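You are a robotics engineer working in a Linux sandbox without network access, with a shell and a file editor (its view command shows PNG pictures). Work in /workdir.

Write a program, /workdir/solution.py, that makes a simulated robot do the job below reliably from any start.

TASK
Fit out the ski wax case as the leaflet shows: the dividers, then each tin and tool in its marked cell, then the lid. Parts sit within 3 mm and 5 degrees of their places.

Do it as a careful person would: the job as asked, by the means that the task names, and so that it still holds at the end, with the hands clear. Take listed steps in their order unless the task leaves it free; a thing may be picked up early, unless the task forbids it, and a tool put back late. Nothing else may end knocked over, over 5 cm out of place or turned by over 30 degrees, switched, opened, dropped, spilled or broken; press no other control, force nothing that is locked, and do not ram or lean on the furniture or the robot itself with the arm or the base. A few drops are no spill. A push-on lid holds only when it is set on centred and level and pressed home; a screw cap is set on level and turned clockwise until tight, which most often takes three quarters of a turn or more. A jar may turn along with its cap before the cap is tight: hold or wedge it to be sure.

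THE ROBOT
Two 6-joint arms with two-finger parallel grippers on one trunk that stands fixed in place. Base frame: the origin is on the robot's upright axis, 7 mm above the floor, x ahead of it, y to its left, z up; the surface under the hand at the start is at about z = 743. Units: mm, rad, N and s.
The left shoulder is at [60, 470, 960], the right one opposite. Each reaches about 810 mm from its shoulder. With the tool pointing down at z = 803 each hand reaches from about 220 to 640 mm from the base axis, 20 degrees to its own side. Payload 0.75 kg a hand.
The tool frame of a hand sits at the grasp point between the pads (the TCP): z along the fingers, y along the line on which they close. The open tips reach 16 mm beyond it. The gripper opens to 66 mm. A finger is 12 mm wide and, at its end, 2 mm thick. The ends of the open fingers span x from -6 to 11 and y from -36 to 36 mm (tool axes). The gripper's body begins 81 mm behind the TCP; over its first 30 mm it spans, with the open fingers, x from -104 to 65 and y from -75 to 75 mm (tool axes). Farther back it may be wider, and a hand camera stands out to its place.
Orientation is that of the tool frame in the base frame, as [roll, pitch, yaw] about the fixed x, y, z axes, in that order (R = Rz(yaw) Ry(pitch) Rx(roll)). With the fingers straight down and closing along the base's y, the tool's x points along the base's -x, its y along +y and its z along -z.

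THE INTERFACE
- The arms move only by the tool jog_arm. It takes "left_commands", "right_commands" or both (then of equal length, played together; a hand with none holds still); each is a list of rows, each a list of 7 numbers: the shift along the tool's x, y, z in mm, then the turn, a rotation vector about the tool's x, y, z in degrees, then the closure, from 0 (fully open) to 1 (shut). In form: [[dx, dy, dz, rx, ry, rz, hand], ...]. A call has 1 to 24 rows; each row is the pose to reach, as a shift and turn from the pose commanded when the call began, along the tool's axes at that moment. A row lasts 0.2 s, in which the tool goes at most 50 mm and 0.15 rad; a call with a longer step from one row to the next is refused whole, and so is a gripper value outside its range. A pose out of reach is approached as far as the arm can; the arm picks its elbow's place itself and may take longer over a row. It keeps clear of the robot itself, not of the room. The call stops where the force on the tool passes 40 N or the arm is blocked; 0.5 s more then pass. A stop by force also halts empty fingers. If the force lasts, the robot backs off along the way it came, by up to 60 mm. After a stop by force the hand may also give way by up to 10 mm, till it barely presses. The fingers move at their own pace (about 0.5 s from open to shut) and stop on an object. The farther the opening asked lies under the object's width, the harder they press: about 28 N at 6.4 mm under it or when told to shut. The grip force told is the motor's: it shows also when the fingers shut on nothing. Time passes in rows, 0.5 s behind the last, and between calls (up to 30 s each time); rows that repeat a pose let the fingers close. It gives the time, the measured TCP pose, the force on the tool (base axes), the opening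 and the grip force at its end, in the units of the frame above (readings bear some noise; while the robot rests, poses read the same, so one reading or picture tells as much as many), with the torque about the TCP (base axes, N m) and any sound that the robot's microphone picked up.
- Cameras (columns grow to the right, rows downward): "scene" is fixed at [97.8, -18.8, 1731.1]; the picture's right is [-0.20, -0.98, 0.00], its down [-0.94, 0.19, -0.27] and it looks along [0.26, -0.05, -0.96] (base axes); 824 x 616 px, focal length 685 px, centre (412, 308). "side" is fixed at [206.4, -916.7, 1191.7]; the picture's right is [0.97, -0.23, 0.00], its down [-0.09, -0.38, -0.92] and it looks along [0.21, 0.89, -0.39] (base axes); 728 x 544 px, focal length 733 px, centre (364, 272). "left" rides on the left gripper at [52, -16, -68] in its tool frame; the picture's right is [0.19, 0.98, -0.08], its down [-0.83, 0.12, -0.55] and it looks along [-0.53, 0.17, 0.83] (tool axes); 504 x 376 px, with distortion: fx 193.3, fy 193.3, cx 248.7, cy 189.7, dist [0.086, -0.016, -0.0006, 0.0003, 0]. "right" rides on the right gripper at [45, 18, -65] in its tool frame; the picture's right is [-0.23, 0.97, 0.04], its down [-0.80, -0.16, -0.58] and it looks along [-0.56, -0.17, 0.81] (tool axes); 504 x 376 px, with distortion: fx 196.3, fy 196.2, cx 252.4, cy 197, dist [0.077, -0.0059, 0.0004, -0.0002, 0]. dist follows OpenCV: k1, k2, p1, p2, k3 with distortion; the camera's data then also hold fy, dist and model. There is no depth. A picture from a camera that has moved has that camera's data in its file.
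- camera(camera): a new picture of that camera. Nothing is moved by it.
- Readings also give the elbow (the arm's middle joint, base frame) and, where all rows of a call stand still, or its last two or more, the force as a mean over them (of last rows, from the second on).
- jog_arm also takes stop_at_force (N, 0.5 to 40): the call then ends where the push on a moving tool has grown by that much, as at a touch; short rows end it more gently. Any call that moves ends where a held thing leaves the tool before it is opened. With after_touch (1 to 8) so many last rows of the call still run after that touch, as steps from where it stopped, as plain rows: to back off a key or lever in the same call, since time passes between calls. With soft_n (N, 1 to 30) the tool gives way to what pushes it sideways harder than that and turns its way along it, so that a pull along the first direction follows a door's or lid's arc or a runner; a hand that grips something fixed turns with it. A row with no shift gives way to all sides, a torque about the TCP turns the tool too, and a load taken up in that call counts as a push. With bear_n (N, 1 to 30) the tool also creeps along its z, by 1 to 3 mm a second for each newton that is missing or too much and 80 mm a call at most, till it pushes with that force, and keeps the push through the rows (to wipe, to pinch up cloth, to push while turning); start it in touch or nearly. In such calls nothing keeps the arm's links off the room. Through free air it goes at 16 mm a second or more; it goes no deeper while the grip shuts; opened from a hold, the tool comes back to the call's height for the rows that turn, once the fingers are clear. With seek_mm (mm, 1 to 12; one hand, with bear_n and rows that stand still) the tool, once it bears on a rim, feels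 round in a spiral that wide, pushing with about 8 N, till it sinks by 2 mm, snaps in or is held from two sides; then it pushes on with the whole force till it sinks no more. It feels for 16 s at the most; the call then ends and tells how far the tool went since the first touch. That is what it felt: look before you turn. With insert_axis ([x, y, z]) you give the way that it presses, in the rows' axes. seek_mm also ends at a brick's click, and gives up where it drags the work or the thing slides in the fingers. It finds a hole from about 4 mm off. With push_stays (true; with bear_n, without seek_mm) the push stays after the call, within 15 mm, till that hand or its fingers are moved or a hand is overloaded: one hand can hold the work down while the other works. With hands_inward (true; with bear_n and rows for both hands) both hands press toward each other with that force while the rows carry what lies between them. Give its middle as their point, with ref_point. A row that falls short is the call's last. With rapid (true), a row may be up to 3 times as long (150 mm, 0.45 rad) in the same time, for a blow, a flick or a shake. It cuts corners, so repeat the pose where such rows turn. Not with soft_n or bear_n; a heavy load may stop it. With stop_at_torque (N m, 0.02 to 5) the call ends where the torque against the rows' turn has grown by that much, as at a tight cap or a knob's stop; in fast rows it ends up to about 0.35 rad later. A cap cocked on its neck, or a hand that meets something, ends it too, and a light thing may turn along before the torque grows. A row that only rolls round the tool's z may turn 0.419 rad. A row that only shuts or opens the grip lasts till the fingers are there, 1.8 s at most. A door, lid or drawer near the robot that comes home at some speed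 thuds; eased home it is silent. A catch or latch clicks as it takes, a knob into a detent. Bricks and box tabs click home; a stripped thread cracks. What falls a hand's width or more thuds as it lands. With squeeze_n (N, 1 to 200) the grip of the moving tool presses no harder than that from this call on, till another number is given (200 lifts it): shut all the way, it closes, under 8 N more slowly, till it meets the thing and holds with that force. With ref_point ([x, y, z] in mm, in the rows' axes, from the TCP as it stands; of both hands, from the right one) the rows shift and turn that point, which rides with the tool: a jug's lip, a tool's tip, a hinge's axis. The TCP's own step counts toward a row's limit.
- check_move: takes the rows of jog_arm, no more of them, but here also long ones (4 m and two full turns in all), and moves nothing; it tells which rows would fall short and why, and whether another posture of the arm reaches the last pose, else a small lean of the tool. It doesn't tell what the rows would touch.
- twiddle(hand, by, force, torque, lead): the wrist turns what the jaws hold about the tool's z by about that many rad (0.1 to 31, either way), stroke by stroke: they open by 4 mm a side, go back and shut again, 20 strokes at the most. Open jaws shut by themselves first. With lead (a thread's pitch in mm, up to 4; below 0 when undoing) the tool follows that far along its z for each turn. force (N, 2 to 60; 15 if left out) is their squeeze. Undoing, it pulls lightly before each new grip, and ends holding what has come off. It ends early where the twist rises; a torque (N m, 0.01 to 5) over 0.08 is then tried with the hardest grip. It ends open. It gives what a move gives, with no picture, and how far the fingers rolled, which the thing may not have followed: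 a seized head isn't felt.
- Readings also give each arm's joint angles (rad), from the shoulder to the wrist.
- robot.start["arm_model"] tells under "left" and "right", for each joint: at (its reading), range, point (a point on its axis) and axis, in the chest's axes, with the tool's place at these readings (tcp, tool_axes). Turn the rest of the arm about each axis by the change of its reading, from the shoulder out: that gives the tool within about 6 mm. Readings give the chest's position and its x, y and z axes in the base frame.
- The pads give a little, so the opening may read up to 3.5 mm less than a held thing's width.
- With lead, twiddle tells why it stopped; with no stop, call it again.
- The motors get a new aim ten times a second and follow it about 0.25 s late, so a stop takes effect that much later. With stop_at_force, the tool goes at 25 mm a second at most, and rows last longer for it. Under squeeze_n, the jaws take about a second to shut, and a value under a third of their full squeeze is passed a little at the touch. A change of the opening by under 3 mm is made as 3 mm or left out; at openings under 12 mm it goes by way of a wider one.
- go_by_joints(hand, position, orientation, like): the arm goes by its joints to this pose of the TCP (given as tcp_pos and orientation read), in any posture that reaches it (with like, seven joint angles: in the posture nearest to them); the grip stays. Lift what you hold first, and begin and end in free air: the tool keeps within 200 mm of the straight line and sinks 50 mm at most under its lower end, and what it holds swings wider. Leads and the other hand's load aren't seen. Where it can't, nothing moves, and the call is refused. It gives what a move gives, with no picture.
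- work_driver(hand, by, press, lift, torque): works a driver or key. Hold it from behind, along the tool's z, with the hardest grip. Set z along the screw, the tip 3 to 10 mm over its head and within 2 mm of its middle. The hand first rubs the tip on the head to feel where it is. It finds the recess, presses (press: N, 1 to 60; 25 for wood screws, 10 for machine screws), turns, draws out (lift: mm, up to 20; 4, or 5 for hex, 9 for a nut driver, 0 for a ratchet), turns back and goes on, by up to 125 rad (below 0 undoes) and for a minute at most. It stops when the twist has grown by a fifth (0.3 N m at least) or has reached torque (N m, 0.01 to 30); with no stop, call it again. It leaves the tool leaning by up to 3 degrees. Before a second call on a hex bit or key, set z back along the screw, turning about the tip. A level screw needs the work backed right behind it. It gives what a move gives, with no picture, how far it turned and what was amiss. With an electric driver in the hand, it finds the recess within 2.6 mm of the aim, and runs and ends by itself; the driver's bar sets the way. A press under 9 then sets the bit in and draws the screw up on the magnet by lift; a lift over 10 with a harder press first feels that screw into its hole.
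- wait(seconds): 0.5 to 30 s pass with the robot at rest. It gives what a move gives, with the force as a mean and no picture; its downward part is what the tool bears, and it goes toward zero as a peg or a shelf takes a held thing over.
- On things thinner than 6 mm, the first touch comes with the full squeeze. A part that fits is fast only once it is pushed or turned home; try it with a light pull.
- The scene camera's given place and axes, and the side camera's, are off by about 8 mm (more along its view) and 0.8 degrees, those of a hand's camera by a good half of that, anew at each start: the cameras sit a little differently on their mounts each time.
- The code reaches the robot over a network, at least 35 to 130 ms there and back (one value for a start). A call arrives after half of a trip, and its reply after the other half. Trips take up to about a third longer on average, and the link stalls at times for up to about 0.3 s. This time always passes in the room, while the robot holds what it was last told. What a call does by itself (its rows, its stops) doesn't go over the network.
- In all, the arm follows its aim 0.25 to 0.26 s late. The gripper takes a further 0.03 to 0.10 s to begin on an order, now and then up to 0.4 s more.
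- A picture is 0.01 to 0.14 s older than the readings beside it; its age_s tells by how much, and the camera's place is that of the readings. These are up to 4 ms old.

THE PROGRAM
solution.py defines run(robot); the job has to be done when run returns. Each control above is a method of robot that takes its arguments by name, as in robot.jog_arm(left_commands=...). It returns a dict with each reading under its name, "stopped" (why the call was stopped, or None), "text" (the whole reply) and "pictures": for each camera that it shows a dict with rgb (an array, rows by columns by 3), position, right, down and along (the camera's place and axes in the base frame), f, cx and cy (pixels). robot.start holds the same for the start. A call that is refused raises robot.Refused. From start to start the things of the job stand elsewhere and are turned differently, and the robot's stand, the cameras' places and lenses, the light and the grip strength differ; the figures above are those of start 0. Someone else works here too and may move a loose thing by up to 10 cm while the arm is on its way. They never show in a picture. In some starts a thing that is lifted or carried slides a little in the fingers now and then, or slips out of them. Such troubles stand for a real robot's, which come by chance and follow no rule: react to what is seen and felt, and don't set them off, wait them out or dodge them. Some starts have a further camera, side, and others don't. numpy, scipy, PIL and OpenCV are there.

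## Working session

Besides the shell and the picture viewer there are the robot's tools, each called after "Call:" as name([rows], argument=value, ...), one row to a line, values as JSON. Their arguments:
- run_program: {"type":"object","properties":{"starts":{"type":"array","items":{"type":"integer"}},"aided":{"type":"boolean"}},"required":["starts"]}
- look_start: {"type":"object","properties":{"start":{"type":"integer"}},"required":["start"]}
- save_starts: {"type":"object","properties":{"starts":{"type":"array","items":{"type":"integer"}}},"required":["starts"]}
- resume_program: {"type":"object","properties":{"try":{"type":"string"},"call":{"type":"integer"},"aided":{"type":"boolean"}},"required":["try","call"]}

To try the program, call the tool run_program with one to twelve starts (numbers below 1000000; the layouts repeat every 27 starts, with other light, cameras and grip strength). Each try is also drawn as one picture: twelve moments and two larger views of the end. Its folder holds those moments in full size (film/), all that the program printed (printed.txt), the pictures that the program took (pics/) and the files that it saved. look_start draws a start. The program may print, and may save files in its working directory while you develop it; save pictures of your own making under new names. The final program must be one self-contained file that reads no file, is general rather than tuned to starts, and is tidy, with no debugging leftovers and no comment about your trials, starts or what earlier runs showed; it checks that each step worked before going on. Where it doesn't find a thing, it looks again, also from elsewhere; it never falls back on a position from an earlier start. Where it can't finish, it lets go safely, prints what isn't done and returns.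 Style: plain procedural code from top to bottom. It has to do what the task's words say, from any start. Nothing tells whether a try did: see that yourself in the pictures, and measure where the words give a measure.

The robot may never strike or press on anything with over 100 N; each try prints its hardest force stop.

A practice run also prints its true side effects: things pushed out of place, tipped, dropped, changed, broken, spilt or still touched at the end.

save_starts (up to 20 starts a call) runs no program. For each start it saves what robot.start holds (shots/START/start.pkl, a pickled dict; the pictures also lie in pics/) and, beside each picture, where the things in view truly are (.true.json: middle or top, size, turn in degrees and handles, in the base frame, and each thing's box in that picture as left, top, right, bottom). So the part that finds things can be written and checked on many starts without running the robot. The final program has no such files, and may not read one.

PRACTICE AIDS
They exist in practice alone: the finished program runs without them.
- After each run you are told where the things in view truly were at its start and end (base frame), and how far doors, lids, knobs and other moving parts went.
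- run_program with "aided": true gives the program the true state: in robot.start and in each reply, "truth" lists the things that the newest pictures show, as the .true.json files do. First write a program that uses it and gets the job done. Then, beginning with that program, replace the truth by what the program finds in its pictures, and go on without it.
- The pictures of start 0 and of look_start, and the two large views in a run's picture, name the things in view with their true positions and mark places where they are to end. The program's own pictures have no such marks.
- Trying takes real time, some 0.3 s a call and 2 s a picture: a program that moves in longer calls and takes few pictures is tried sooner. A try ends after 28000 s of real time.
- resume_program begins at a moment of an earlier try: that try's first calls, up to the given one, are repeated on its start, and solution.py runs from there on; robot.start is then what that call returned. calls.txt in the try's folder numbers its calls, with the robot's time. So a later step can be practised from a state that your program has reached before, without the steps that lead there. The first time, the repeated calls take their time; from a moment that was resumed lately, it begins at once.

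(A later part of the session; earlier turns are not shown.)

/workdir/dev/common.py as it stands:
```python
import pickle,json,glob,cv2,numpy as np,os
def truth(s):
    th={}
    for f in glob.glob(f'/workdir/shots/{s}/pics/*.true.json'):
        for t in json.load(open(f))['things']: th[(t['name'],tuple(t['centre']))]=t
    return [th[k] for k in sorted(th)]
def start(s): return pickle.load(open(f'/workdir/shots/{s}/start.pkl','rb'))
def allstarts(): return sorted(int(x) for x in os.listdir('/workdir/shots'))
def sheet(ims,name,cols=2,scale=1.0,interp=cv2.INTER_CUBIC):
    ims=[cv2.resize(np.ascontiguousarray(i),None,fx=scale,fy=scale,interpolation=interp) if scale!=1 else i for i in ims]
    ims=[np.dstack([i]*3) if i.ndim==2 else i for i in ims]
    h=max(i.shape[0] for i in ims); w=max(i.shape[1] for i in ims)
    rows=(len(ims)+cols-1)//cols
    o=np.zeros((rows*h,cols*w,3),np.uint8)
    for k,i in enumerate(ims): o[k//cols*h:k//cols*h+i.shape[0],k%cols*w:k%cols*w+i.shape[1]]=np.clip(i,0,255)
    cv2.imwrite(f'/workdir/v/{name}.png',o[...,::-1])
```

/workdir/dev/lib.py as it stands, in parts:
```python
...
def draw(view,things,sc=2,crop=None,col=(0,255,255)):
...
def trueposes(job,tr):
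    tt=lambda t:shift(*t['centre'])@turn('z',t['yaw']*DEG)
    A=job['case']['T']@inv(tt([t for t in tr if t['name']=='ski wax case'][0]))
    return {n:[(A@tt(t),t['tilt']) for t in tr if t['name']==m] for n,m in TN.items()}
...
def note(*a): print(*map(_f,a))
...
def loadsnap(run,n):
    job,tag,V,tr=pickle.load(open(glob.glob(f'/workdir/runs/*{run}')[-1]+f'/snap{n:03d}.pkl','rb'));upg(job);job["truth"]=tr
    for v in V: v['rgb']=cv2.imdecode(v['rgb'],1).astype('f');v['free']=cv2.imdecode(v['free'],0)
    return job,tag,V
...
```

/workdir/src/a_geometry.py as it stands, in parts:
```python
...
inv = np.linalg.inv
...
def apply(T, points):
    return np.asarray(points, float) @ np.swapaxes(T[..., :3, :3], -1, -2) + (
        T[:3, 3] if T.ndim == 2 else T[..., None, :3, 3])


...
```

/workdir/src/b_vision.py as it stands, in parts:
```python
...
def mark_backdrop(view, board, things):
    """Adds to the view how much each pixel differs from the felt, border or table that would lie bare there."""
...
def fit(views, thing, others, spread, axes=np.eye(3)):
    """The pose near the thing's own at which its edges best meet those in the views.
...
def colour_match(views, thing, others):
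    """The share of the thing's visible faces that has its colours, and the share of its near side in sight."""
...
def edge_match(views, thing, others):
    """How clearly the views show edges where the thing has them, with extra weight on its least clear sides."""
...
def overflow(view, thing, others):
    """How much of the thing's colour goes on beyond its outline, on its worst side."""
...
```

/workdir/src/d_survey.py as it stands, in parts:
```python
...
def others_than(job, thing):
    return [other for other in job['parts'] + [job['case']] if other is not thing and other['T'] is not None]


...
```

```bash
cd /workdir && cat src/d_survey.py; cat dev/lib.py; ls; ls tries 2>/dev/null | tail -20; nproc
```

```text
# ---------------------------------------------------------------- calibration and survey

def level(T, z):
    return shift(*T[:2, 3], z) @ turn('z', heading(T))


def set_scale(job, scale):
    shapes = make_shapes(scale)
    job['scale'] = scale
    for thing in job['parts'] + [job[kind] for kind in FIXTURES + ('case',)]:
        thing['shape'] = shapes[thing['kind']]


def solve_arms(job, arms):
    """Fits the arms' errors to their sightings of the case. Gives the kit's size factor and each sighting's miss."""
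    def misses(u):
        parts = []
        for arm, errors in zip(arms, u[1:].reshape(len(arms), -1)):
            arm['errors'] = errors * ARM_SPREAD
            q, seen = (np.array(part) for part in zip(*arm['sightings']))
            seen[:, :3, 3] *= 1 + .03 * u[0]
            parts.append(untwist(inv(job['case']['T']) @ tool_pose(arm, q) @ camera_mount(arm) @ seen))
        return np.r_[(np.concatenate(parts) / [.25, .25, .4, .003, .003, .0015]).ravel(), u]

    u = np.concatenate([[0]] + [arm['errors'] / ARM_SPREAD for arm in arms])
    u = least_squares(misses, u, max_nfev=3).x
    u = least_squares(misses, u, max_nfev=10, loss='cauchy', f_scale=3).x
    return 1 + .03 * u[0], norm(misses(u)[:-len(u)].reshape(-1, 6))


def sight_case(job, arm, q, picture):
    """Notes where a picture shows the case, first where the arm's model expects it and then farther round."""
    case, view = job['case'], placed_hand_view(arm, picture, q)
    guesses = [dict(case), dict(case, T=find_labels(view, case['T'], 70, np.arange(-9, 10, 3) * DEG, job['scale'])[1])]
    for guess, spread in itertools.product(guesses, ([3, 3, 5, .03, .03, .02], [1, 1, 2, .02, .02, .01])):
        guess['T'] = fit([view], guess, [], spread)
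    best = max(guesses, key=lambda guess: edge_match([view], guess, []))
    if colour_match([view], best, [])[1] > .45 and edge_match([view], best, []) > .58:
        arm['sightings'].append((q, inv(view['T']) @ best['T']))


def register_scene(job, view):
    """Corrects the scene camera's pose by the board's plane and the case's place, and finds the board."""
    case, board, scale = job['case'], job['board'], job['scale']
    seen = fit([view], case, [], [3, 3, 15, .008, .008, .02])
    green = dict(view, rgb=np.dstack([100 * likeness(view['rgb'], 'felt')] * 3).astype(np.float32))
    felt = dict(shape=make_shape(scale, [block(703, 293, 0, .1)], pitch=15))
    guesses = [fit([green], dict(felt, T=level(seen, seen[2, 3] - 15) @ turn('z', angle) @ shift(x, y)), [],
                   [10, 10, 6, .005, .005, .025]) for x, y, angle in grid([0, -30, 30], [35, 5, 65], [0, -.07, .07])]
    T = max(guesses, key=lambda T: edge_match([green], dict(felt, T=T), []))
    for picture, spread in ((green, [3, 3, 8, .006, .01, .006]), (view, [1, 1, 4, .008, .006, .002])):
        T = fit([picture], dict(felt, T=T), [], spread)
    T = T @ shift(z=-board['shape']['half'][2])
    board['T'] = level(T, -board['shape']['half'][2])
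    view['T'], seen = board['T'] @ inv(T) @ view['T'], board['T'] @ inv(T) @ seen
    seen = fit([view], dict(case, T=level(seen, RIM / 2 * scale)), [], [3, 3, 0, 0, 0, .02])
    board['T'], view['T'] = case['T'] @ inv(seen) @ board['T'], case['T'] @ inv(seen) @ view['T']
    job['scene pose'] = view['T']
    job['leaflet']['T'] = board['T'] @ shift(0, 180, -4) @ turn('x', 65 * DEG) @ shift(0, 175 * scale, -13)
    job['stands']['T'] = board['T'] @ shift(*np.multiply([-235, -52.5, 8.5], scale))


def white_balance(job, views):
    """Colour gains that make the leaflet's paper grey in these views."""
    leaflet = job['leaflet']
    points = apply(leaflet['T'], grid(np.linspace(-.7, .7, 20), np.linspace(-.8, .3, 14), [1]) * leaflet['shape']['half'])
    rgb = np.concatenate([sample(view['rgb'], project(view, points[in_sight(view, points, [])])) for view in views])
    if len(rgb) < 60:
        return np.ones(3)
    paper = np.median(rgb[rgb.min(1) >= np.median(rgb.min(1))], 0) + 1
    return np.minimum(paper.max() / paper, 1.3) ** .8


def ground_under(job, T):
    """The height of the felt or the table under a pose."""
    spot = apply(inv(job['board']['T']), T[:3, 3])
    return 0 if (abs(spot) < job['board']['shape']['half'])[:2].all() else TABLE * job['scale']


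def lowest(thing):
    return apply(thing['T'], thing['shape']['corners'])[..., 2].min(-1)


def others_than(job, thing):
    return [other for other in job['parts'] + [job['case']] if other is not thing and other['T'] is not None]


def overlaps(a, b):
    def enters(one, other):
        depth = depth_outside(other['shape'], apply(inv(other['T']) @ one['T'], one['shape']['faces'][:, :3] * .8))
        thin = (one['kind'] in DIVIDERS) + (other['kind'] in DIVIDERS)
        return (depth < (-3, -1, 8)[thin]).mean() > (.12, .12, .2)[thin]
    near = norm(a['T'][:3, 3] - b['T'][:3, 3]) < norm(a['shape']['half']) + norm(b['shape']['half'])
    return near and (enters(a, b) or enters(b, a))


def over_case(job, T, margin=0):
    return (abs(apply(inv(job['case']['T']), T[:3, 3])) < job['case']['shape']['half'] + margin)[:2].all()


def fallen_poses(kind):
    return [turn('x', np.pi / 2), turn('y', np.pi / 2)][:dict(lid=0, tin=1, long=1, short=1).get(kind, 2)]


def weigh(job, views, thing, T, spread):
    """A guess that the thing is at about T, with how well the views bear it out."""
    guess = dict(thing, T=T)
    others = [other for other in others_than(job, thing) if other['kind'] == 'case' or not overlaps(guess, other)]
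    lean = .025 * spread if thing['kind'] == 'flask' else .002 * spread
    guess['T'] = fit(views[:1], guess, others, [spread, spread, 0, lean, lean, .6 * spread / thing['shape']['half'].max()])
    matches, shares = [], []
    for view in views:
        seen = dict(guess, T=fit([view], guess, others, [1.5, 1.5, 1, .01, .01, .01]))
        colour, share = colour_match([view], seen, others)
        spill = overflow(view, seen, others) * (.5 if thing['kind'] in DIVIDERS else .25) if 'novel' in view else 0
        matches.append(edge_match([view], seen, others) * colour * (1 - spill))
        shares.append(share ** 2 * (1 if view['dist'] is None else 2))
    doubt = max(0, .3 - sum(shares))
    guess['match'] = (np.dot(matches, shares) + doubt * (thing['match'] if T is thing['T'] else 0)) / (sum(shares) + doubt)
    return guess


def new_guesses(job, views, thing, rest):
    board, eye, guesses = job['board'], views[0]['T'][:3, 3], []
    unexplained = dict(views[0], free=views[0]['free'].copy())
    for other in [job['leaflet']] + ([] if thing['lifted'] else [job['case']]):
        mask_out(unexplained, apply(other['T'], other['shape']['corners'] * (.92 if other is job['leaflet'] else 1)), 3)
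    in_case = [] if not thing['lifted'] else [FLOOR] if thing['kind'] in DIVIDERS and rest[2, 2] > .9 else [FLOOR, RIM]
    for T in outline_candidates(unexplained, thing, rest, level(board['T'], 0) @ shift(y=55), (410, 275)):
        ray = T[:3, 3] - eye
        for ground in in_case if over_case(job, T) else [ground_under(job, T)]:
            guess = weigh(job, views, thing, shift(*ray * ground / ray[2]) @ T, 5)
            guess['match'] *= (1 if rest[2, 2] > .9 else .85) * (.8 if over_case(job, T) else 1)
            guess['match'] *= np.interp((abs(apply(inv(board['T']), T[:3, 3]) - 40 * Y)[:2] - [370, 240]).max(), (0, 60), (1, .5))
            if thing['kind'] == 'lid' or not any(overlaps(guess, part) for part in job['parts'] if part['seated']):
                guesses.append(guess)
    return guesses


def best_together(options):
    """Takes one guess or None from each list, so that no two overlap and they match best as a whole."""
    clashes, beam = {}, [(0, [])]
    for guesses in options:
        grown = [(total, chosen + [None]) for total, chosen in beam]
        for (total, chosen), guess in itertools.product(beam, [guess for guess in guesses if guess['match'] > .25]):
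            for other in filter(None, chosen):
                if (id(guess), id(other)) not in clashes:
                    clashes[id(guess), id(other)] = overlaps(guess, other)
            if not any(clashes[id(guess), id(other)] for other in filter(None, chosen)):
                grown.append((total + (guess['match'] - .25) * (3 if guess['kind'] == 'lid' else 1), chosen + [guess]))
        beam = sorted(grown, key=lambda entry: -entry[0])[:400]
    return beam[0][1]


def sure_match(thing):
    """The match from which a guess is trusted; more is asked after setbacks."""
    return min(.45 + .04 * thing['setbacks'], .65)


def survey(job, views):
    """Confirms where the loose parts are, and searches the first view for any that are not. None means not found."""
    loose = [thing for thing in job['parts'] if not thing['seated'] and thing is not job['worker']['held']]
    guesses = {thing['name']: [] for thing in loose}
    mark_backdrop(views[0], job['board'], others_than(job, None))
    for thing, other in itertools.product(loose, loose):
        if other['T'] is not None and (other is thing or thing['kind'] == other['kind'] == 'tin' and len(views) > 1):
            guess = weigh(job, views, thing, other['T'], 2)
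            moved = norm(apply(guess['T'] - other['T'], thing['shape']['corners'])).max() > 4
            guesses[thing['name']].append(guess if moved else dict(guess, T=other['T']))
    chosen = best_together([guesses[thing['name']] for thing in loose])
    unsure = guesses
    for fallen in (False, True):
        unsure = {thing['name']: thing for thing, guess in zip(loose, chosen) if thing['name'] in unsure
                  and (not guess or guess['match'] < sure_match(thing) + .1 * fallen or fallen and thing['lifted'])}
        for thing in unsure.values():
            for rest in fallen_poses(thing['kind']) if fallen else [np.eye(4)]:
                guesses[thing['name']] += new_guesses(job, views, thing, rest)
        chosen = best_together([guesses[thing['name']] for thing in loose])
    for thing, guess in zip(loose, chosen):
        thing['T'], thing['match'] = (guess['T'], guess['match']) if guess else (None, 0)


import glob,sys,time
from common import *
for f in sorted(glob.glob('/workdir/src/[a-y]_*.py')): exec(compile(open(f).read(),f,'exec'))
np.set_printoptions(suppress=True,precision=3,linewidth=200)
def draw(view,things,sc=2,crop=None,col=(0,255,255)):
    im=cv2.resize(view['rgb'].astype('u1'),None,fx=sc,fy=sc,interpolation=cv2.INTER_CUBIC)
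    for t in things:
        _,px,n,_=visible_edges(view,t,[o for o in things if o is not t])
        for p,m in zip((px+.5)*sc-.5,n):
            d=m[::-1]*[1,-1]*1.5;cv2.line(im,((p-d)*16).astype(int),((p+d)*16).astype(int),t.get('col',col),1,cv2.LINE_AA,4)
    if crop is not None:
        c=(project(view,np.array(crop[0],float))*sc).astype(int);w,h=crop[1:];im=np.pad(im,((h,h),(w,w),(0,0)));c=np.clip(c,0,[im.shape[1]-2*w,im.shape[0]-2*h]);im=im[c[1]+h//2:c[1]+h//2+h,c[0]+w//2:c[0]+w//2+w]
    return im
def loadpic(f):
    c=json.load(open(f[:-3]+'json'));c['rgb']=cv2.imread(f)[...,::-1].copy();return c
TN={'long divider':'long divider','short divider':'short divider','brush':'black ski brush','cork':'waxing cork','flask':'orange cleaner flask','lid':'wax case lid','case':'ski wax case','board':'green project board',**{c+' tin':c+' wax tin' for c in TIN_CELLS}}
def loadjob(s):
    job,v,hv=pickle.load(open(f"/workdir/dev/job{s}.pkl","rb"));upg(job)
    for w in hv+[v]: w['rgb']=w['rgb'].astype('f')
    return job,v,hv
def trueposes(job,tr):
    tt=lambda t:shift(*t['centre'])@turn('z',t['yaw']*DEG)
    A=job['case']['T']@inv(tt([t for t in tr if t['name']=='ski wax case'][0]))
    return {n:[(A@tt(t),t['tilt']) for t in tr if t['name']==m] for n,m in TN.items()}
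def setup_true(s):
    job,v,hv=loadjob(s);P=trueposes(job,truth(s))
    for p in job['parts']: p['T'],p['tilt']=P[p['name']].pop()
    al=job['parts']+[job['case'],job['board']]
    for p in job['parts']:
        p['T0']=p['T'];p['T']=fit(hv+[v],p,[o for o in al if o is not p],[2,2,.3,.002,.002,.02])
    return job,v,hv
def _f(a):
    if isinstance(a,(float,np.floating)): return '%.2f'%a
    if isinstance(a,np.ndarray) and a.ndim==1: return '['+' '.join('%.1f'%x for x in a)+']'
    if isinstance(a,(list,tuple)): return '('+' '.join(map(_f,a))+')'
    return str(a)
def note(*a): print(*map(_f,a))
def snap(*a): pass
def loadsnap(run,n):
    job,tag,V,tr=pickle.load(open(glob.glob(f'/workdir/runs/*{run}')[-1]+f'/snap{n:03d}.pkl','rb'));upg(job);job["truth"]=tr
    for v in V: v['rgb']=cv2.imdecode(v['rgb'],1).astype('f');v['free']=cv2.imdecode(v['free'],0)
    return job,tag,V
def upg(job):
    if 'stands' not in job:
        job['stands']=dict(kind='stands',T=job['board']['T']@shift(*np.multiply([-235,-52.5,8.5],job['scale'])))
        job['leaflet']['T']=job['leaflet']['T']@shift(z=-13)
    job.setdefault('trunk',dict(kind='trunk',T=shift(z=-115)))
    if not job.get('worker'): job['worker']=job['arms'][0]
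    for p in job['parts']: p.setdefault('setbacks',0)
    set_scale(job,job['scale'])
def why(job,th):
    G,w,gc=grasps(job,th)
    for nm,T in (('start',th['T']),('seat',seat(job,th))):
        tools=(T@symmetries(th))[:,None]@G
        for arm in job['arms']:
            c=posture_cost(arm,tools);idx=np.argwhere(c<np.inf);best=None
            for s,k in idx:
                pts,m=hand_points(w[k]+6);P=apply(tools[s,k],pts)
                r={o.get('name',o['kind']):(depth_outside(o['shape'],apply(inv(o['T']),P))-m).min() for o in others_than(job,th)+[job['board'],job['stands'],job['leaflet'],job['trunk'],dict(th,T=T,name='self')]}
                n=min(r,key=r.get)
                if not best or r[n]>best[0]: best=(r[n],n,np.arccos(-G[k][2,2])/DEG,(G[k]@PAD)[:3,3],c[s,k])
            note('   ',th['name'],nm,arm['name'],len(idx),best)
build.py
dev
pics
runs
shots
solution.py
src
src_v1
src_v2
src_v3
src_v31
start0
v
2
```

```bash
cd /workdir && cat dev/lg.py; cat build.py; ls runs | tail -16; d=$(ls -d runs/*016_start4); grep -v "side\|track_case\|   move" $d/log.txt | tail -62 | cut -c1-170
```

```text
# lg.py 014_5 22 29 [pattern-to-drop] : compact log between snaps
import sys,re
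on=False;drop=sys.argv[4] if len(sys.argv)>4 else 'side|move |aim_cam|find_case'
o=''
for l in open('/workdir/runs/%s/log.txt'%sys.argv[1].replace('_','_start')):
    if l[0]=='#':
        n=int(l.split()[0][1:])
        if n>int(sys.argv[3]): break
        on=n>=int(sys.argv[2])
    if on and not re.search(drop,l):
        l=l.strip().replace('-0.0 ','0 ').replace('0.0 ','0 ').replace(' 0 0 0 ',' ').replace('track_case','tc').replace('True','T').replace('False','F').replace('line_up','lu').replace(' divider','')
        l=re.sub(r'(?<![\d])0\.','.',l);l=re.sub(r' c\d+ t\d+','',l)
        o+=l+('\n' if l.startswith(('stage','PLAN')) or l[0]=='#' and 'insert' not in l else ' ')
print(o)
import glob,sys
s=''.join(open(f).read() for f in sorted(glob.glob('/workdir/src/[a-y]_*.py')))
if 'final' in sys.argv: s=''.join(l for l in s.splitlines(True) if '#DBG' not in l)
else: s+=open('/workdir/dev/hooks.py').read()
open('/workdir/solution.py','w').write(s);compile(s,'s','exec');print(s.count('\n'),'lines')
import symtable,builtins,re
body=s.split('# ---- development hooks')[0]
top=symtable.symtable(body,'s','exec');G={x.get_name() for x in top.get_symbols() if x.is_assigned() or x.is_imported()}
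def walk(t):
    for x in t.get_symbols():
        n=x.get_name()
        if x.is_global() and n not in G and not hasattr(builtins,n) and (n not in('note','snap') or 'final' in sys.argv): print('UNDEFINED',t.get_name(),n)
        if x.is_local() and n in G and re.search(r'\ndef %s\('%n,body): print('SHADOW',t.get_name(),n)
    for c in t.get_children(): walk(c)
for c in top.get_children(): walk(c)
for n in G:
    if len(re.findall(r'\b%s\b'%n,''.join(l for l in body.splitlines(True) if '#DBG' not in l)))<2 and n!='run': print('UNUSED',n)
016_start11
016_start12
016_start15
016_start16
016_start18
016_start19
016_start20
016_start22
016_start23
016_start24
016_start25
016_start4
017_start22
018_start16
mock_start0
mock_start44
  stage 19.16 0.50 19.67 [0.3 0.2 17.7 0.1 -1.3 -0.3] [0.3 2.1 3.1]
  held (0.54 0.55) [-0.1 -0.3 3.0 -0.0 -2.9 0.3] 4.00
#10 c100 t193 insert long divider
  stage 7.67 0 10.77 [0.1 -0.8 6.3 0.0 -2.9 -0.3] [-2.2 -1.3 6.7]
  held (0.59 0.62) [0.4 0.0 -3.1 -0.0 -6.5 0.1] 4.00
#11 c103 t196 insert long divider
  stage -3 0 19.75 [0.3 -0.6 10.1 0.2 -6.3 -0.2] [-5.2 -6.2 20.4]
  held (0.58 0.64) [0.1 0.0 -1.0 -0.1 -5.8 0.0] 4.00
#12 c107 t203 insert long divider
  stage 7.75 0.50 19.23 [0.5 0.2 10.4 0.0 -5.8 0.3] [0.6 0.6 4.3]
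  held (0.55 0.63) [-0.0 -0.2 0.7 -0.1 -5.1 -0.1] 4.00
#13 c111 t210 insert long divider
  stage 7.23 1.00 17.07 [0.7 -0.4 9.5 0.2 -5.0 -0.1] [-2.1 -4.3 7.3]
  held (0.56 0.64) [0.2 0.0 -1.0 0.0 -6.9 -0.1] 4.00
#14 c115 t218 insert long divider
  stage 5.07 1.50 21.00 [2.8 0.9 10.8 0.4 -6.7 0.2] [-6.5 -9.2 12.3]
  held (0.66 0.67) [-0.1 -0.0 0.2 0.1 -4.3 -0.1] 4.00
#15 c119 t226 insert long divider
  stage 14.50 2.00 21.92 [3.4 0.6 14.9 0.1 -4.6 0.1] [-3.2 -3.9 2.0]
  held (0.69 0.67) [-0.0 0.2 0.5 -0.1 -1.2 0.1] 4.00
#16 c123 t233 insert long divider
  stage 15.42 2.50 17.10 [3.1 0.6 15.2 0.1 -1.2 0.2] [-2.1 -3.7 2.7]
  held (0.51 0.43) [-0.4 -0.1 0.7 -0.1 -1.6 0.4] 4.00
#17 c126 t236 insert long divider
  stage 5.10 0 9.83 [0.1 0.1 7.8 0.1 -1.4 -0.3] [-2.6 -6.0 12.8]
  held (0.66 0.60) [-0.4 -0.3 0.6 -0.1 -1.7 0.3] 4.00
#18 c130 t242 insert long divider
  stage -3.00 0.50 6.85 [2.2 0.0 6.0 0.5 -0.5 -0.4] [-7.3 -10.7 21.6]
  held (0.35 0.59) [3.3 -0.2 -10.1 0.1 -7.3 -0.2] 4.00
#19 c134 t249 insert long divider
  stage -17.00 1.00 16.92 [-0.9 1.8 9.1 1.0 -5.1 0.9] [-7.1 -8.8 20.1]
  held (0.50 0.57) [0.8 0.3 -1.8 0.0 -5.5 -0.1] 3.60
#20 c138 t257 insert long divider
  stage 4.92 1.50 18.58 [-1.3 1.2 10.4 0.2 -5.4 0.3] [-3.4 -4.4 3.8]
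  held (0.54 0.68) [0.3 0.1 -0.7 0.2 -4.9 -0.2] 3.60
#21 c142 t264 insert long divider
  stage 6.58 2.00 22.48 [1.6 1.5 16.0 0.4 -4.2 0.3] [-6.3 -8.6 21.7]
GIVEUP 2.50 [0.8 0.6 2.3 2.3 0.8 0.1]
find_case 0.82 [-0.3 -0.5 0.0 0.0 0.0 -0.0]
#22 c151 t287 survey (0.69 0.67 0.57 0.52 0.82 0.63 0.82 0.79 0.75 0.89 0.64 0.67 0.77 0.75)
PLAN None
find_case 0.82 [-0.3 -0.5 0.0 0.0 0.0 -0.0]
#23 c152 t287 survey (0.69 0.66 0.56 0.51 0.82 0.61 0.82 0.79 0.77 0.88 0.62 0.68 0.77 0.74)
PLAN None
find_case 0.82 [-0.3 -0.5 0.0 0.0 0.0 -0.0]
#24 c153 t287 survey (0.69 0.66 0.57 0.52 0.79 0.64 0.81 0.79 0.76 0.89 0.62 0.64 0.78 0.75)
PLAN None
find_case 0.82 [-0.3 -0.5 0.0 0.0 0.0 -0.0]
#25 c154 t287 survey (0.69 0.66 0.58 0.51 0.81 0.61 0.81 0.79 0.75 0.89 0.62 0.66 0.77 0.74)
find_case 0.82 [-0.3 -0.5 0.0 0.0 0.0 -0.0]
#26 c155 t287 survey (0.69 0.67 0.57 0.51 0.81 0.63 0.81 0.78 0.76 0.88 0.60 0.64 0.79 0.74)
  held (0.62 0.57) [0.1 0.1 0.1 0.1 0.0 -0.1] 3.60
#27 c159 t301 down long divider
find_case 0.82 [-0.3 -0.5 0.0 0.0 0.0 -0.0]
#28 c162 t307 survey (0.69 0.67 0.55 0.52 0.81 0.64 0.81 0.80 0.76 0.88 0.63 0.64 0.79 0.75)
  held (0.66 0.58) [0.3 0.2 -0.1 0.0 0.6 -0.0] 3.60
#29 c166 t315 down long divider
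find_case 0.82 [-0.3 -0.5 0.0 0.0 0.0 -0.0]
#30 c169 t321 survey (0.69 0.66 0.57 0.52 0.79 0.64 0.82 0.79 0.76 0.89 0.64 0.68 0.77 0.75)
  held (0.69 0.64) [-0.1 0.0 -0.0 0.0 -0.1 -0.1] 3.60
#31 c173 t328 down long divider
END 175 335.10 422.07 39.12
```

```bash
cd /workdir && cat > dev/stalls.py <<'E'
import glob,sys,re
n=0
for d in sorted(sum([glob.glob(f'/workdir/runs/{r}_start*') for r in sys.argv[1:]],[])):
    seq=[];name=''
    for l in list(open(d+'/log.txt'))+['PLAN']:
        if l.startswith('PLAN'):
            n+=bool(seq)
            if any(s[1]>0 for s in seq): print(d.split('/')[-1].replace('start',''),name,' '.join('%.0f>%.0f%s'%(a,h,'' if abs(t)<1.5 else '/%.0f'%t) for a,s,h,t in seq[2:]))
            seq=[];name=l[6:].split(' ')[0]
        if l.startswith('  stage'):
            v=[float(x) for x in re.findall(r'-?[\d.]+',l)];seq.append((v[0],v[1],v[2],v[7]))
print(n,'insertions')
E
python dev/stalls.py 015 016
```

```text
015_1 long 18>1 5>-0 -3>-0
015_1 long 18>-1 5>0 -3>0
015_1 short 18>0 6>-0 -3>-0
015_1 short 18>0 7>1 -3>1
015_1 white 18>-2 -3>0
015_1 green 18>-2 -3>1
015_1 blue 18>-2 -3>-2
015_1 purple 18>-2 -3>-0
015_1 yellow 18>-1 -3>1
015_1 red 18>-0 -3>1
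015_1 cork 18>0 -3>-0
015_1 brush 18>-1 -3>0
015_1 flask 18>-0 -3>1
015_1 lid 18>0 5>1 -3>0
015_10 long 18>-0 6>-0 -3>0
015_10 long 18>1 5>0 -3>0
015_10 short 18>-0 7>-0 -3>-0
015_10 short 18>-0 6>-1 -3>-1
015_10 green 18>0 -3>0
015_10 blue 18>-0 -3>2
015_10 white 18>-0 -3>1
015_10 yellow 18>-0 -3>1
015_10 purple 18>-0 -3>0
015_10 red 18>0 -3>1
015_10 cork 18>-0 -3>1
015_10 brush 18>0 -3>0
015_10 flask 18>0 -3>-1
015_10 lid 18>-0 5>-0 -3>-0
015_13 long 19>1 6>-0 -3>1
015_13 long 19>-0 5>-0 -3>1
015_13 short 19>-0 6>-0 -3>1
015_13 short 19>0 6>-0 -3>-0
015_13 white 19>0 -3>1
015_13 green 19>-1 -3>-0
015_13 blue 19>-1 -3>0
015_13 purple 19>-1 -3>-0
015_13 red 19>-1 -3>1
015_13 yellow 19>-0 -3>-0
015_13 cork 19>1 -3>1
015_13 brush 19>-1 -3>-0
015_13 flask 19>2 -3>-0
015_13 lid 19>1 18>0 18>-0 8>-0 -3>-0
015_14 long 19>-1 18>-0 18>-0 8>0 -3>-1
015_14 long 19>0 6>-1 -3>0
015_14 short 19>-0 2>0 -3>-0
015_14 short 19>0 15>1 5>-0 -3>-0
015_14 white 19>-1 -3>1
015_14 green 19>-0 -3>0
015_14 green 19>2
015_14 blue 19>-1 -3>1
015_14 green 19>-2 -3>1
015_14 purple 19>-1 -3>1
015_14 red 19>-2 -3>1
015_14 yellow 19>-1 -3>0
015_14 cork 19>1 -3>-1
015_14 brush 19>0 -3>-1
015_14 flask 19>0 -3>-0
015_14 lid 19>0 5>0 -3>-0
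015_2 long 18>1 5>0 -3>1
015_2 long 18>1 17>0 4>0 -3>1
015_2 short 18>0 7>0 -3>0
015_2 short 18>-0 5>-0 -3>0
015_2 white 18>-0 -3>1
015_2 green 18>0 -3>0
015_2 blue 18>-0 -3>-0
015_2 purple 18>-1 -3>-0
015_2 red 18>0 -3>1
015_2 yellow 18>-1 -3>0
015_2 cork 18>2 -3>-1
015_2 brush 18>-0 14>0 -3>-0
015_2 brush 18>0 -3>0
015_2 flask 18>1 -3>-0
015_2 lid 18>0 5>1 -3>-0
015_25 long 18>-2 16>-1 18>-1 7>2 -3>1
015_25 long 18>0 -3>0
015_25 short 18>-0 -3>-0
015_25 short 18>0 5>-0 -3>-1
015_25 white 18>-0 -3>2
015_25 green 18>-1 -3>1
015_25 blue 18>-2 -3>-0 -10>3 -17>3
015_25 blue 18>-3 -3>1
015_25 red 18>-1 -3>0 -10>5
015_25 yellow 18>-2 -3>2 -10>2 -17>6
015_25 yellow 18>-2 -3>-0
015_25 purple 18>-2 -3>0
015_25 brush 18>-0 -3>0
015_25 cork 18>-0 -3>-0 -10>1
015_25 flask 18>1 -3>-0
015_25 lid 18>-0 3>0 -3>0
015_26 long 18>-0 7>1 -3>-0
015_26 long 18>0 5>-0 -3>0
015_26 short 18>0 16>0 5>-0 -3>0
015_26 short 18>0 3>-1 -3>-0
015_26 blue 18>-0 -3>2
015_26 white 18>1 -3>-2
015_26 green 18>1 -3>-2
015_26 purple 18>-1 -3>1
015_26 yellow 18>-3 -3>2
015_26 red 18>0 -3>0
015_26 cork 18>0 -3>-0
015_26 brush 18>-1 -3>1
015_26 flask 18>1 -3>-1
015_26 lid 18>-1 4>1 -3>0
015_3 long 18>-0 13>-0 -3>1
015_3 long 18>0 6>-1 -3>0
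015_3 short 18>-1 4>-1 -3>-0
015_3 short 18>0 13>-0 4>0 -3>-0
015_3 white 18>-1 -3>2
015_3 green 18>-0 -3>0
015_3 blue 18>-2 -3>1
015_3 purple 18>-2 -3>1
015_3 red 18>-1 -3>1
015_3 yellow 18>-0 -3>-0
015_3 cork 18>-2 -3>0
015_3 brush 18>-2 -3>1
015_3 flask 18>-0 -3>1
015_3 lid 18>0 17>0 -3>1
015_4 long 19>-1 8>0 -3>-1
015_4 long 19>0 8>-0 -3>-1
015_4 short 19>-1 17>-0 3>1 -3>0
015_4 short 19>-0 7>-2 -3>-1
015_4 white 19>-1 -3>1 -10>3 -17>5
015_4 white 19>0 -3>2 -10>2 -17>4
015_4 white 19>-0 -3>-0 -10>3 -17>4
015_4 green 19>-2 -3>2 -10>2 -17>3
015_4 blue 19>-2 -3>4 -10>2
015_4 purple 19>-2 -3>1
015_4 red 19>-1 -3>1
015_4 yellow 19>1 -3>-2
015_4 cork 19>-1 -3>-1
015_4 brush 19>-0 -3>0
015_6 long 18>-0 6>0 -3>-0
015_6 long 18>-0 6>-0 -3>-0
015_6 short 18>0 13>0 -3>-0
015_6 short 18>0 17>-0 5>0 -3>1
015_6 white 18>-1 -3>1
015_6 green 18>0 -3>1
015_6 blue 18>-2 -3>2
015_6 purple 18>1 -3>-0
015_6 red 18>-1 -3>0
015_6 yellow 18>-1 -3>0
015_6 cork 18>-2 -3>0
015_6 brush 18>-1 -3>0
015_6 flask 18>0 -3>-0
015_6 lid 18>0 18>0 5>1 -3>-1
015_7 long 19>-0 5>-0 -3>0
015_7 long 19>1 7>-0 -3>0
015_7 short 19>-1 6>1 -3>-0
015_7 short 19>0 6>-0 -3>-0
015_7 white 19>-0 -3>1
015_7 green 19>0 -3>-1
015_7 green 19>-2 -3>1
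015_7 blue 19>-0 -3>-0
015_7 purple 19>-1 -3>-2
015_7 red 19>-1 -3>-0
015_7 yellow 19>1 -3>0
015_7 cork 19>1 -3>0
015_7 brush 19>-1 -3>-1
015_7 flask 19>1 -3>-0
015_7 lid 19>-0 3>1 -3>-0
015_9 long 19>1 7>0 -3>0
015_9 long 19>-1 14>-1 3>-1 -3>-0
015_9 short 19>0 8>0 -3>-0
015_9 short 19>0 7>-0 -3>1
015_9 white 19>-1 -3>0
015_9 green 19>-0 -3>1
015_9 blue 19>0 -3>1
015_9 purple 19>-0 -3>2
015_9 red 19>-1 -3>-0
015_9 yellow 19>-0 -3>-1
015_9 cork 19>-0 -3>1
015_9 brush 19>1 -3>-1
015_9 flask 19>1 -3>-0
015_9 lid 19>1 3>1 -3>0
016_15 long 19>23/-2 16>22/-2 15>25/-4 19>18 6>6 -3>-0
016_16 long 18>24/-3 18>23/-3 16>25 18>26/3 18>25/3 18>19 13>14 2>1 -3>1
016_16 short 18>18 6>4 -3>2 -10>1
016_16 lid 18>25 18>12 -3>1
016_19 short 19>24/-2 18>16 4>3 -3>0
016_20 long 19>24/-2 17>21/-2 9>9 -3>-0
016_22 long 18>24/-2 17>24/-3 17>17 5>3 -3>1
016_22 short 18>23/-2 16>23/-2 17>25/-4 18>18 6>5 -3>-0
016_22 short 18>23 17>23 17>23 17>24 17>23 17>22/-4
016_22 short 18>24 17>24 17>23 16>25 18>24 17>25
016_22 short 18>25/-4 18>26/-3 18>23/-5 17>18 6>7 -3>1
016_22 lid 18>24 17>16 4>3 -3>-2
016_24 short 19>24/3 17>17 5>5 -3>1
016_4 long 19>27/-4 19>20 8>11/-3 -3>20/-6 8>19/-6 7>17/-5 5>21/-7 14>22/-5 15>17 5>10 -3>7 -17>17/-5 5>19/-5 7>22/-4
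330 insertions
```

```bash
cd /workdir && d=runs/016_start15; grep -n "^#\|PLAN\|refine" $d/log.txt | tail -48 | cut -c1-130 | head -30; cat dev/show.py; cat dev/ev1.py
```

```text
469:  refine purple tin 0.91 0.89 0.90 [-0.1 0.3 0.1] 4.93
470:#86 c493 t832 pick purple tin True
471:#87 c493 t832 placed purple tin False (0.83 0.83) [-2.0 -1.1 -0.4 -0.8 -1.3 -1.0] 2.76 0.90
473:  refine purple tin 0.89 0.93 0.86 [0.4 -0.4 -0.6] 4.38
474:#88 c495 t834 last look True
483:#89 c503 t847 insert purple tin
488:#90 c506 t852 insert purple tin
493:#91 c509 t856 insert purple tin
498:#92 c512 t859 insert purple tin
505:#93 c519 t866 placed purple tin True (0.81 0.82) [-1.2 0.1 -0.7 0.4 -1.7 0.3] 2.03 0.90
507:#94 c524 t879 survey (0.65 0.32 0.67 0.61 0.63 0.70)
508:PLAN (red tin left 1.05 1 45.64 7.50 0.00 [0.0 0.0 11.7])
509:  refine red tin 0.87 1.00 1.00 [-2.4 -2.6 3.0] -0.59
510:#95 c529 t890 pick red tin True
512:  refine red tin 0.86 1.00 1.00 [0.2 0.1 0.2] -0.54
513:#96 c531 t891 last look True
523:#97 c540 t907 insert red tin
528:#98 c543 t913 insert red tin
533:#99 c546 t917 insert red tin
538:#100 c549 t920 insert red tin
545:#101 c556 t928 placed red tin True (0.76 0.77) [0.4 -0.7 -0.0 -0.2 -0.5 -0.2] 0.82 1.00
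547:#102 c562 t944 survey (0.31 0.69 0.64 0.64 0.70)
549:#103 c565 t955 closer yellow tin 0
551:#104 c567 t959 closer yellow tin 0
553:#105 c569 t965 closer yellow tin 0
555:#106 c574 t982 closer yellow tin 0
557:#107 c580 t1005 closer yellow tin 0
559:#108 c585 t1022 closer yellow tin 0
561:#109 c587 t1029 closer yellow tin 0
562:PLAN None
# show.py run:n,n,n ... [-raw] [-s scale] : overlay sheet -> v/a.png
from lib import *
ims=[];A=sys.argv[1:];sc=float(A[A.index('-s')+1]) if '-s' in A else 1
for a in A:
    if ':' not in a: continue
    run,ns=a.split(':')
    for n in ns.split(','):
        job,tag,V=loadsnap(run.replace('_','_start'),int(n))
        for v in V:
            im=draw(v,[] if '-raw' in A else others_than(job,None),sc,(job['board']['T'][:3,3],int(504*sc),int(376*sc)) if v['dist'] is None else None)
            ims.append(cv2.putText(np.ascontiguousarray(im),f'{run}:{n} {tag}',(5,im.shape[0]-8),0,.5,(255,255,0),1))
sheet(ims,'a',min(len(ims),int(3.1/sc)))
import os;os.environ['OMP_NUM_THREADS']=os.environ['OPENBLAS_NUM_THREADS']='1'
from scan import *
cv2.setNumThreads(1)
def check(job,tr,v):
    P=trueposes(job,tr);bad=[]
    for n in P:
      for T,_ in P[n]:
        L=[p for p in job['parts'] if p['name']==n]
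        if not L: continue
        e=min(999 if p['T'] is None else norm(T[:2,3]-p['T'][:2,3]) for p in L);t=dict(L[0],T=T);c,sh=colour_match([v],t,[])
        if e>8 and sh>.9: t['T']=fit([v],t,[],[3,3,0,0,0,.01]);bad.append('%s e%d m%d true e%d c%d o%d'%(n,e,100*L[0]['match'],100*edge_match([v],t,[]),100*colour_match([v],t,[])[0],100*overflow(v,t,[])))
    return bad
def one(s):
    job,d,z0=truejob(s);take_readings(job,d)
    for p in job['parts']: p['T']=None
    v=make_view(d['pictures']['scene'],shift(z=-z0)@pickle.load(open('cams.pkl','rb'))[s])
    for a in job['arms']: mask_arm(v,a)
    if colour_match([v],job['case'],[])[1]<.3: return
    register_scene(job,v)
    v['rgb']=np.minimum(v['rgb']*white_balance(job,[v]),255).astype('f');survey(job,[v]);b=check(job,truth(s),v)
    if b: print(s,'%.2f'%edge_match([v],job['board'],[]),b,flush=True)
    if b:
        w=dict(v,rgb=draw(v,others_than(job,None),2,None,(255,0,255)).astype('f'),focal=v['focal']*2,centre=v['centre']*2+.5)
        return cv2.putText(rectify(w,job['board']['T']@shift(0,20)@turn('z',-np.pi/2),(220,420),1.1)[0].astype('u1'),str(s),(5,20),0,.7,(0,255,255),2)
if __name__=='__main__':
    from multiprocessing import Pool
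    ims=[i for i in Pool(2).map(one,[int(a) for a in sys.argv[1:]] or [s for s in allstarts() if s in pickle.load(open('cams.pkl','rb'))],1) if i is not None];print(len(ims));sheet(ims[:6],'a',2)
```

```bash
cd /workdir/dev && cat > t.py <<'E'
from lib import *
ims=[]
for n in (102,103,104,105,106,107,108,109):
    job,tag,V=loadsnap('016_start15',n);v=V[0]
    if n==102: T=trueposes(job,job['truth'])['yellow tin'][0][0];print(apply(inv(job['board']['T']),T[:3,3]),T[:3,3])
    t=dict([p for p in job['parts'] if p['name']=='yellow tin'][0],T=T);o=[x for x in others_than(job,None) if x['name']!='yellow tin']
    t['T']=fit([v],t,o,[3,3,1,0,0,0]);c0=colour_match([v],t,o)
    mark_backdrop(v,job['board'],others_than(job,None))
    print(n,edge_match([v],t,o),c0,colour_match([v],t,o)[0],overflow(v,t,o))
    if c0[1]>.3: ims.append(draw(v,[],3,(T[:3,3],300,300)))
sheet(ims,'a',len(ims))
E
python t.py
```

```text
Traceback (most recent call last):
  File "/workdir/dev/t.py", line 5, in <module>
    if n==102: T=trueposes(job,job['truth'])['yellow tin'][0][0];print(apply(inv(job['board']['T']),T[:3,3]),T[:3,3])
                 ~~~~~~~~~^^^^^^^^^^^^^^^^^^
  File "/workdir/dev/lib.py", line 23, in trueposes
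    A=job['case']['T']@inv(tt([t for t in tr if t['name']=='ski wax case'][0]))
                              ~~~~~~~~~~~~~~~~~~~~~~~~~~~~~~~~~~~~~~~~~~~~^^^
IndexError: list index out of range
```

View /workdir/v/a.png

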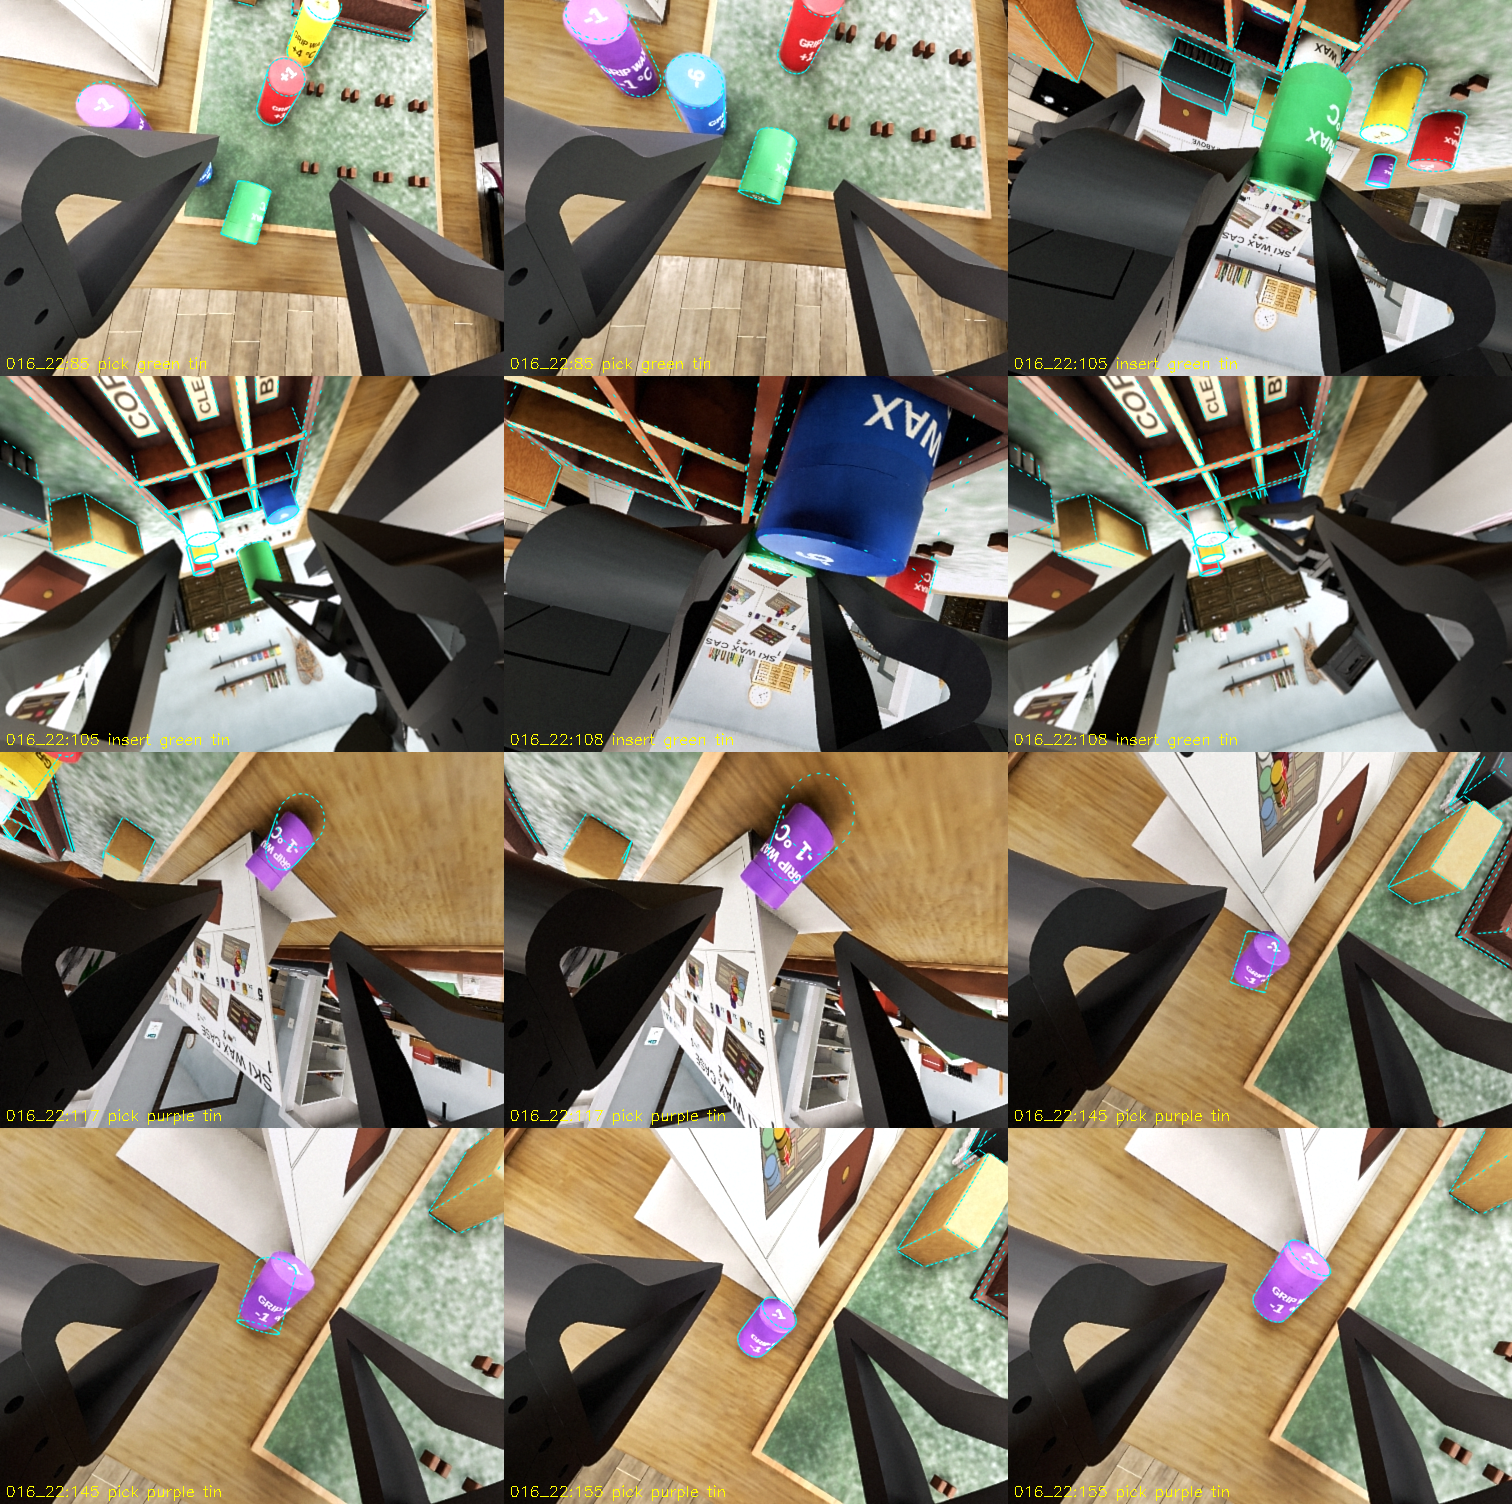

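```bash
cd /workdir/dev && cat > t.py <<'E'
from lib import *
ims=[]
for n in range(102,0,-1):
    job,tag,V=loadsnap('016_start15',n)
    try: T=trueposes(job,job['truth'])['yellow tin'][0][0];print(n,apply(inv(job['board']['T']),T[:3,3]),T[:3,3]);break
    except Exception: pass
for n in (102,103,104,105,106,107,108,109):
    job,tag,V=loadsnap('016_start15',n);v=V[0]
    t=dict([p for p in job['parts'] if p['name']=='yellow tin'][0]);print(None if t['T'] is None else t['T'][:3,3],end=' ');t['T']=T;o=[x for x in others_than(job,None) if x['name']!='yellow tin']
    t['T']=fit([v],t,o,[3,3,1,0,0,0]);c0=colour_match([v],t,o)
    mark_backdrop(v,job['board'],others_than(job,None))
    note(n,edge_match([v],t,o),c0,colour_match([v],t,o)[0],overflow(v,t,o))
    if c0[1]>.3: ims.append(draw(v,[],3,(T[:3,3],250,250)))
sheet(ims,'a',len(ims))
E
python t.py
```

```text
101 [-259.917  184.649   22.798] [689.089 216.457  18.838]
[687.154 217.241  18.808] 102 0.77 (0.58 1.00) 0.57 0.93
None 103 0.82 (0.26 1.00) 0.25 0.95
None 104 0.77 (0.33 1.00) 0.33 0.42
None 105 0 (0.00 0.00) 0.00 0
None 106 0.59 (1.00 0.25) 0.98 0.03
None 107 0 (0.00 0.00) 0.00 0
None 108 0 (0.00 0.00) 0.00 0
None 109 0 (0.00 0.00) 0.00 0
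```

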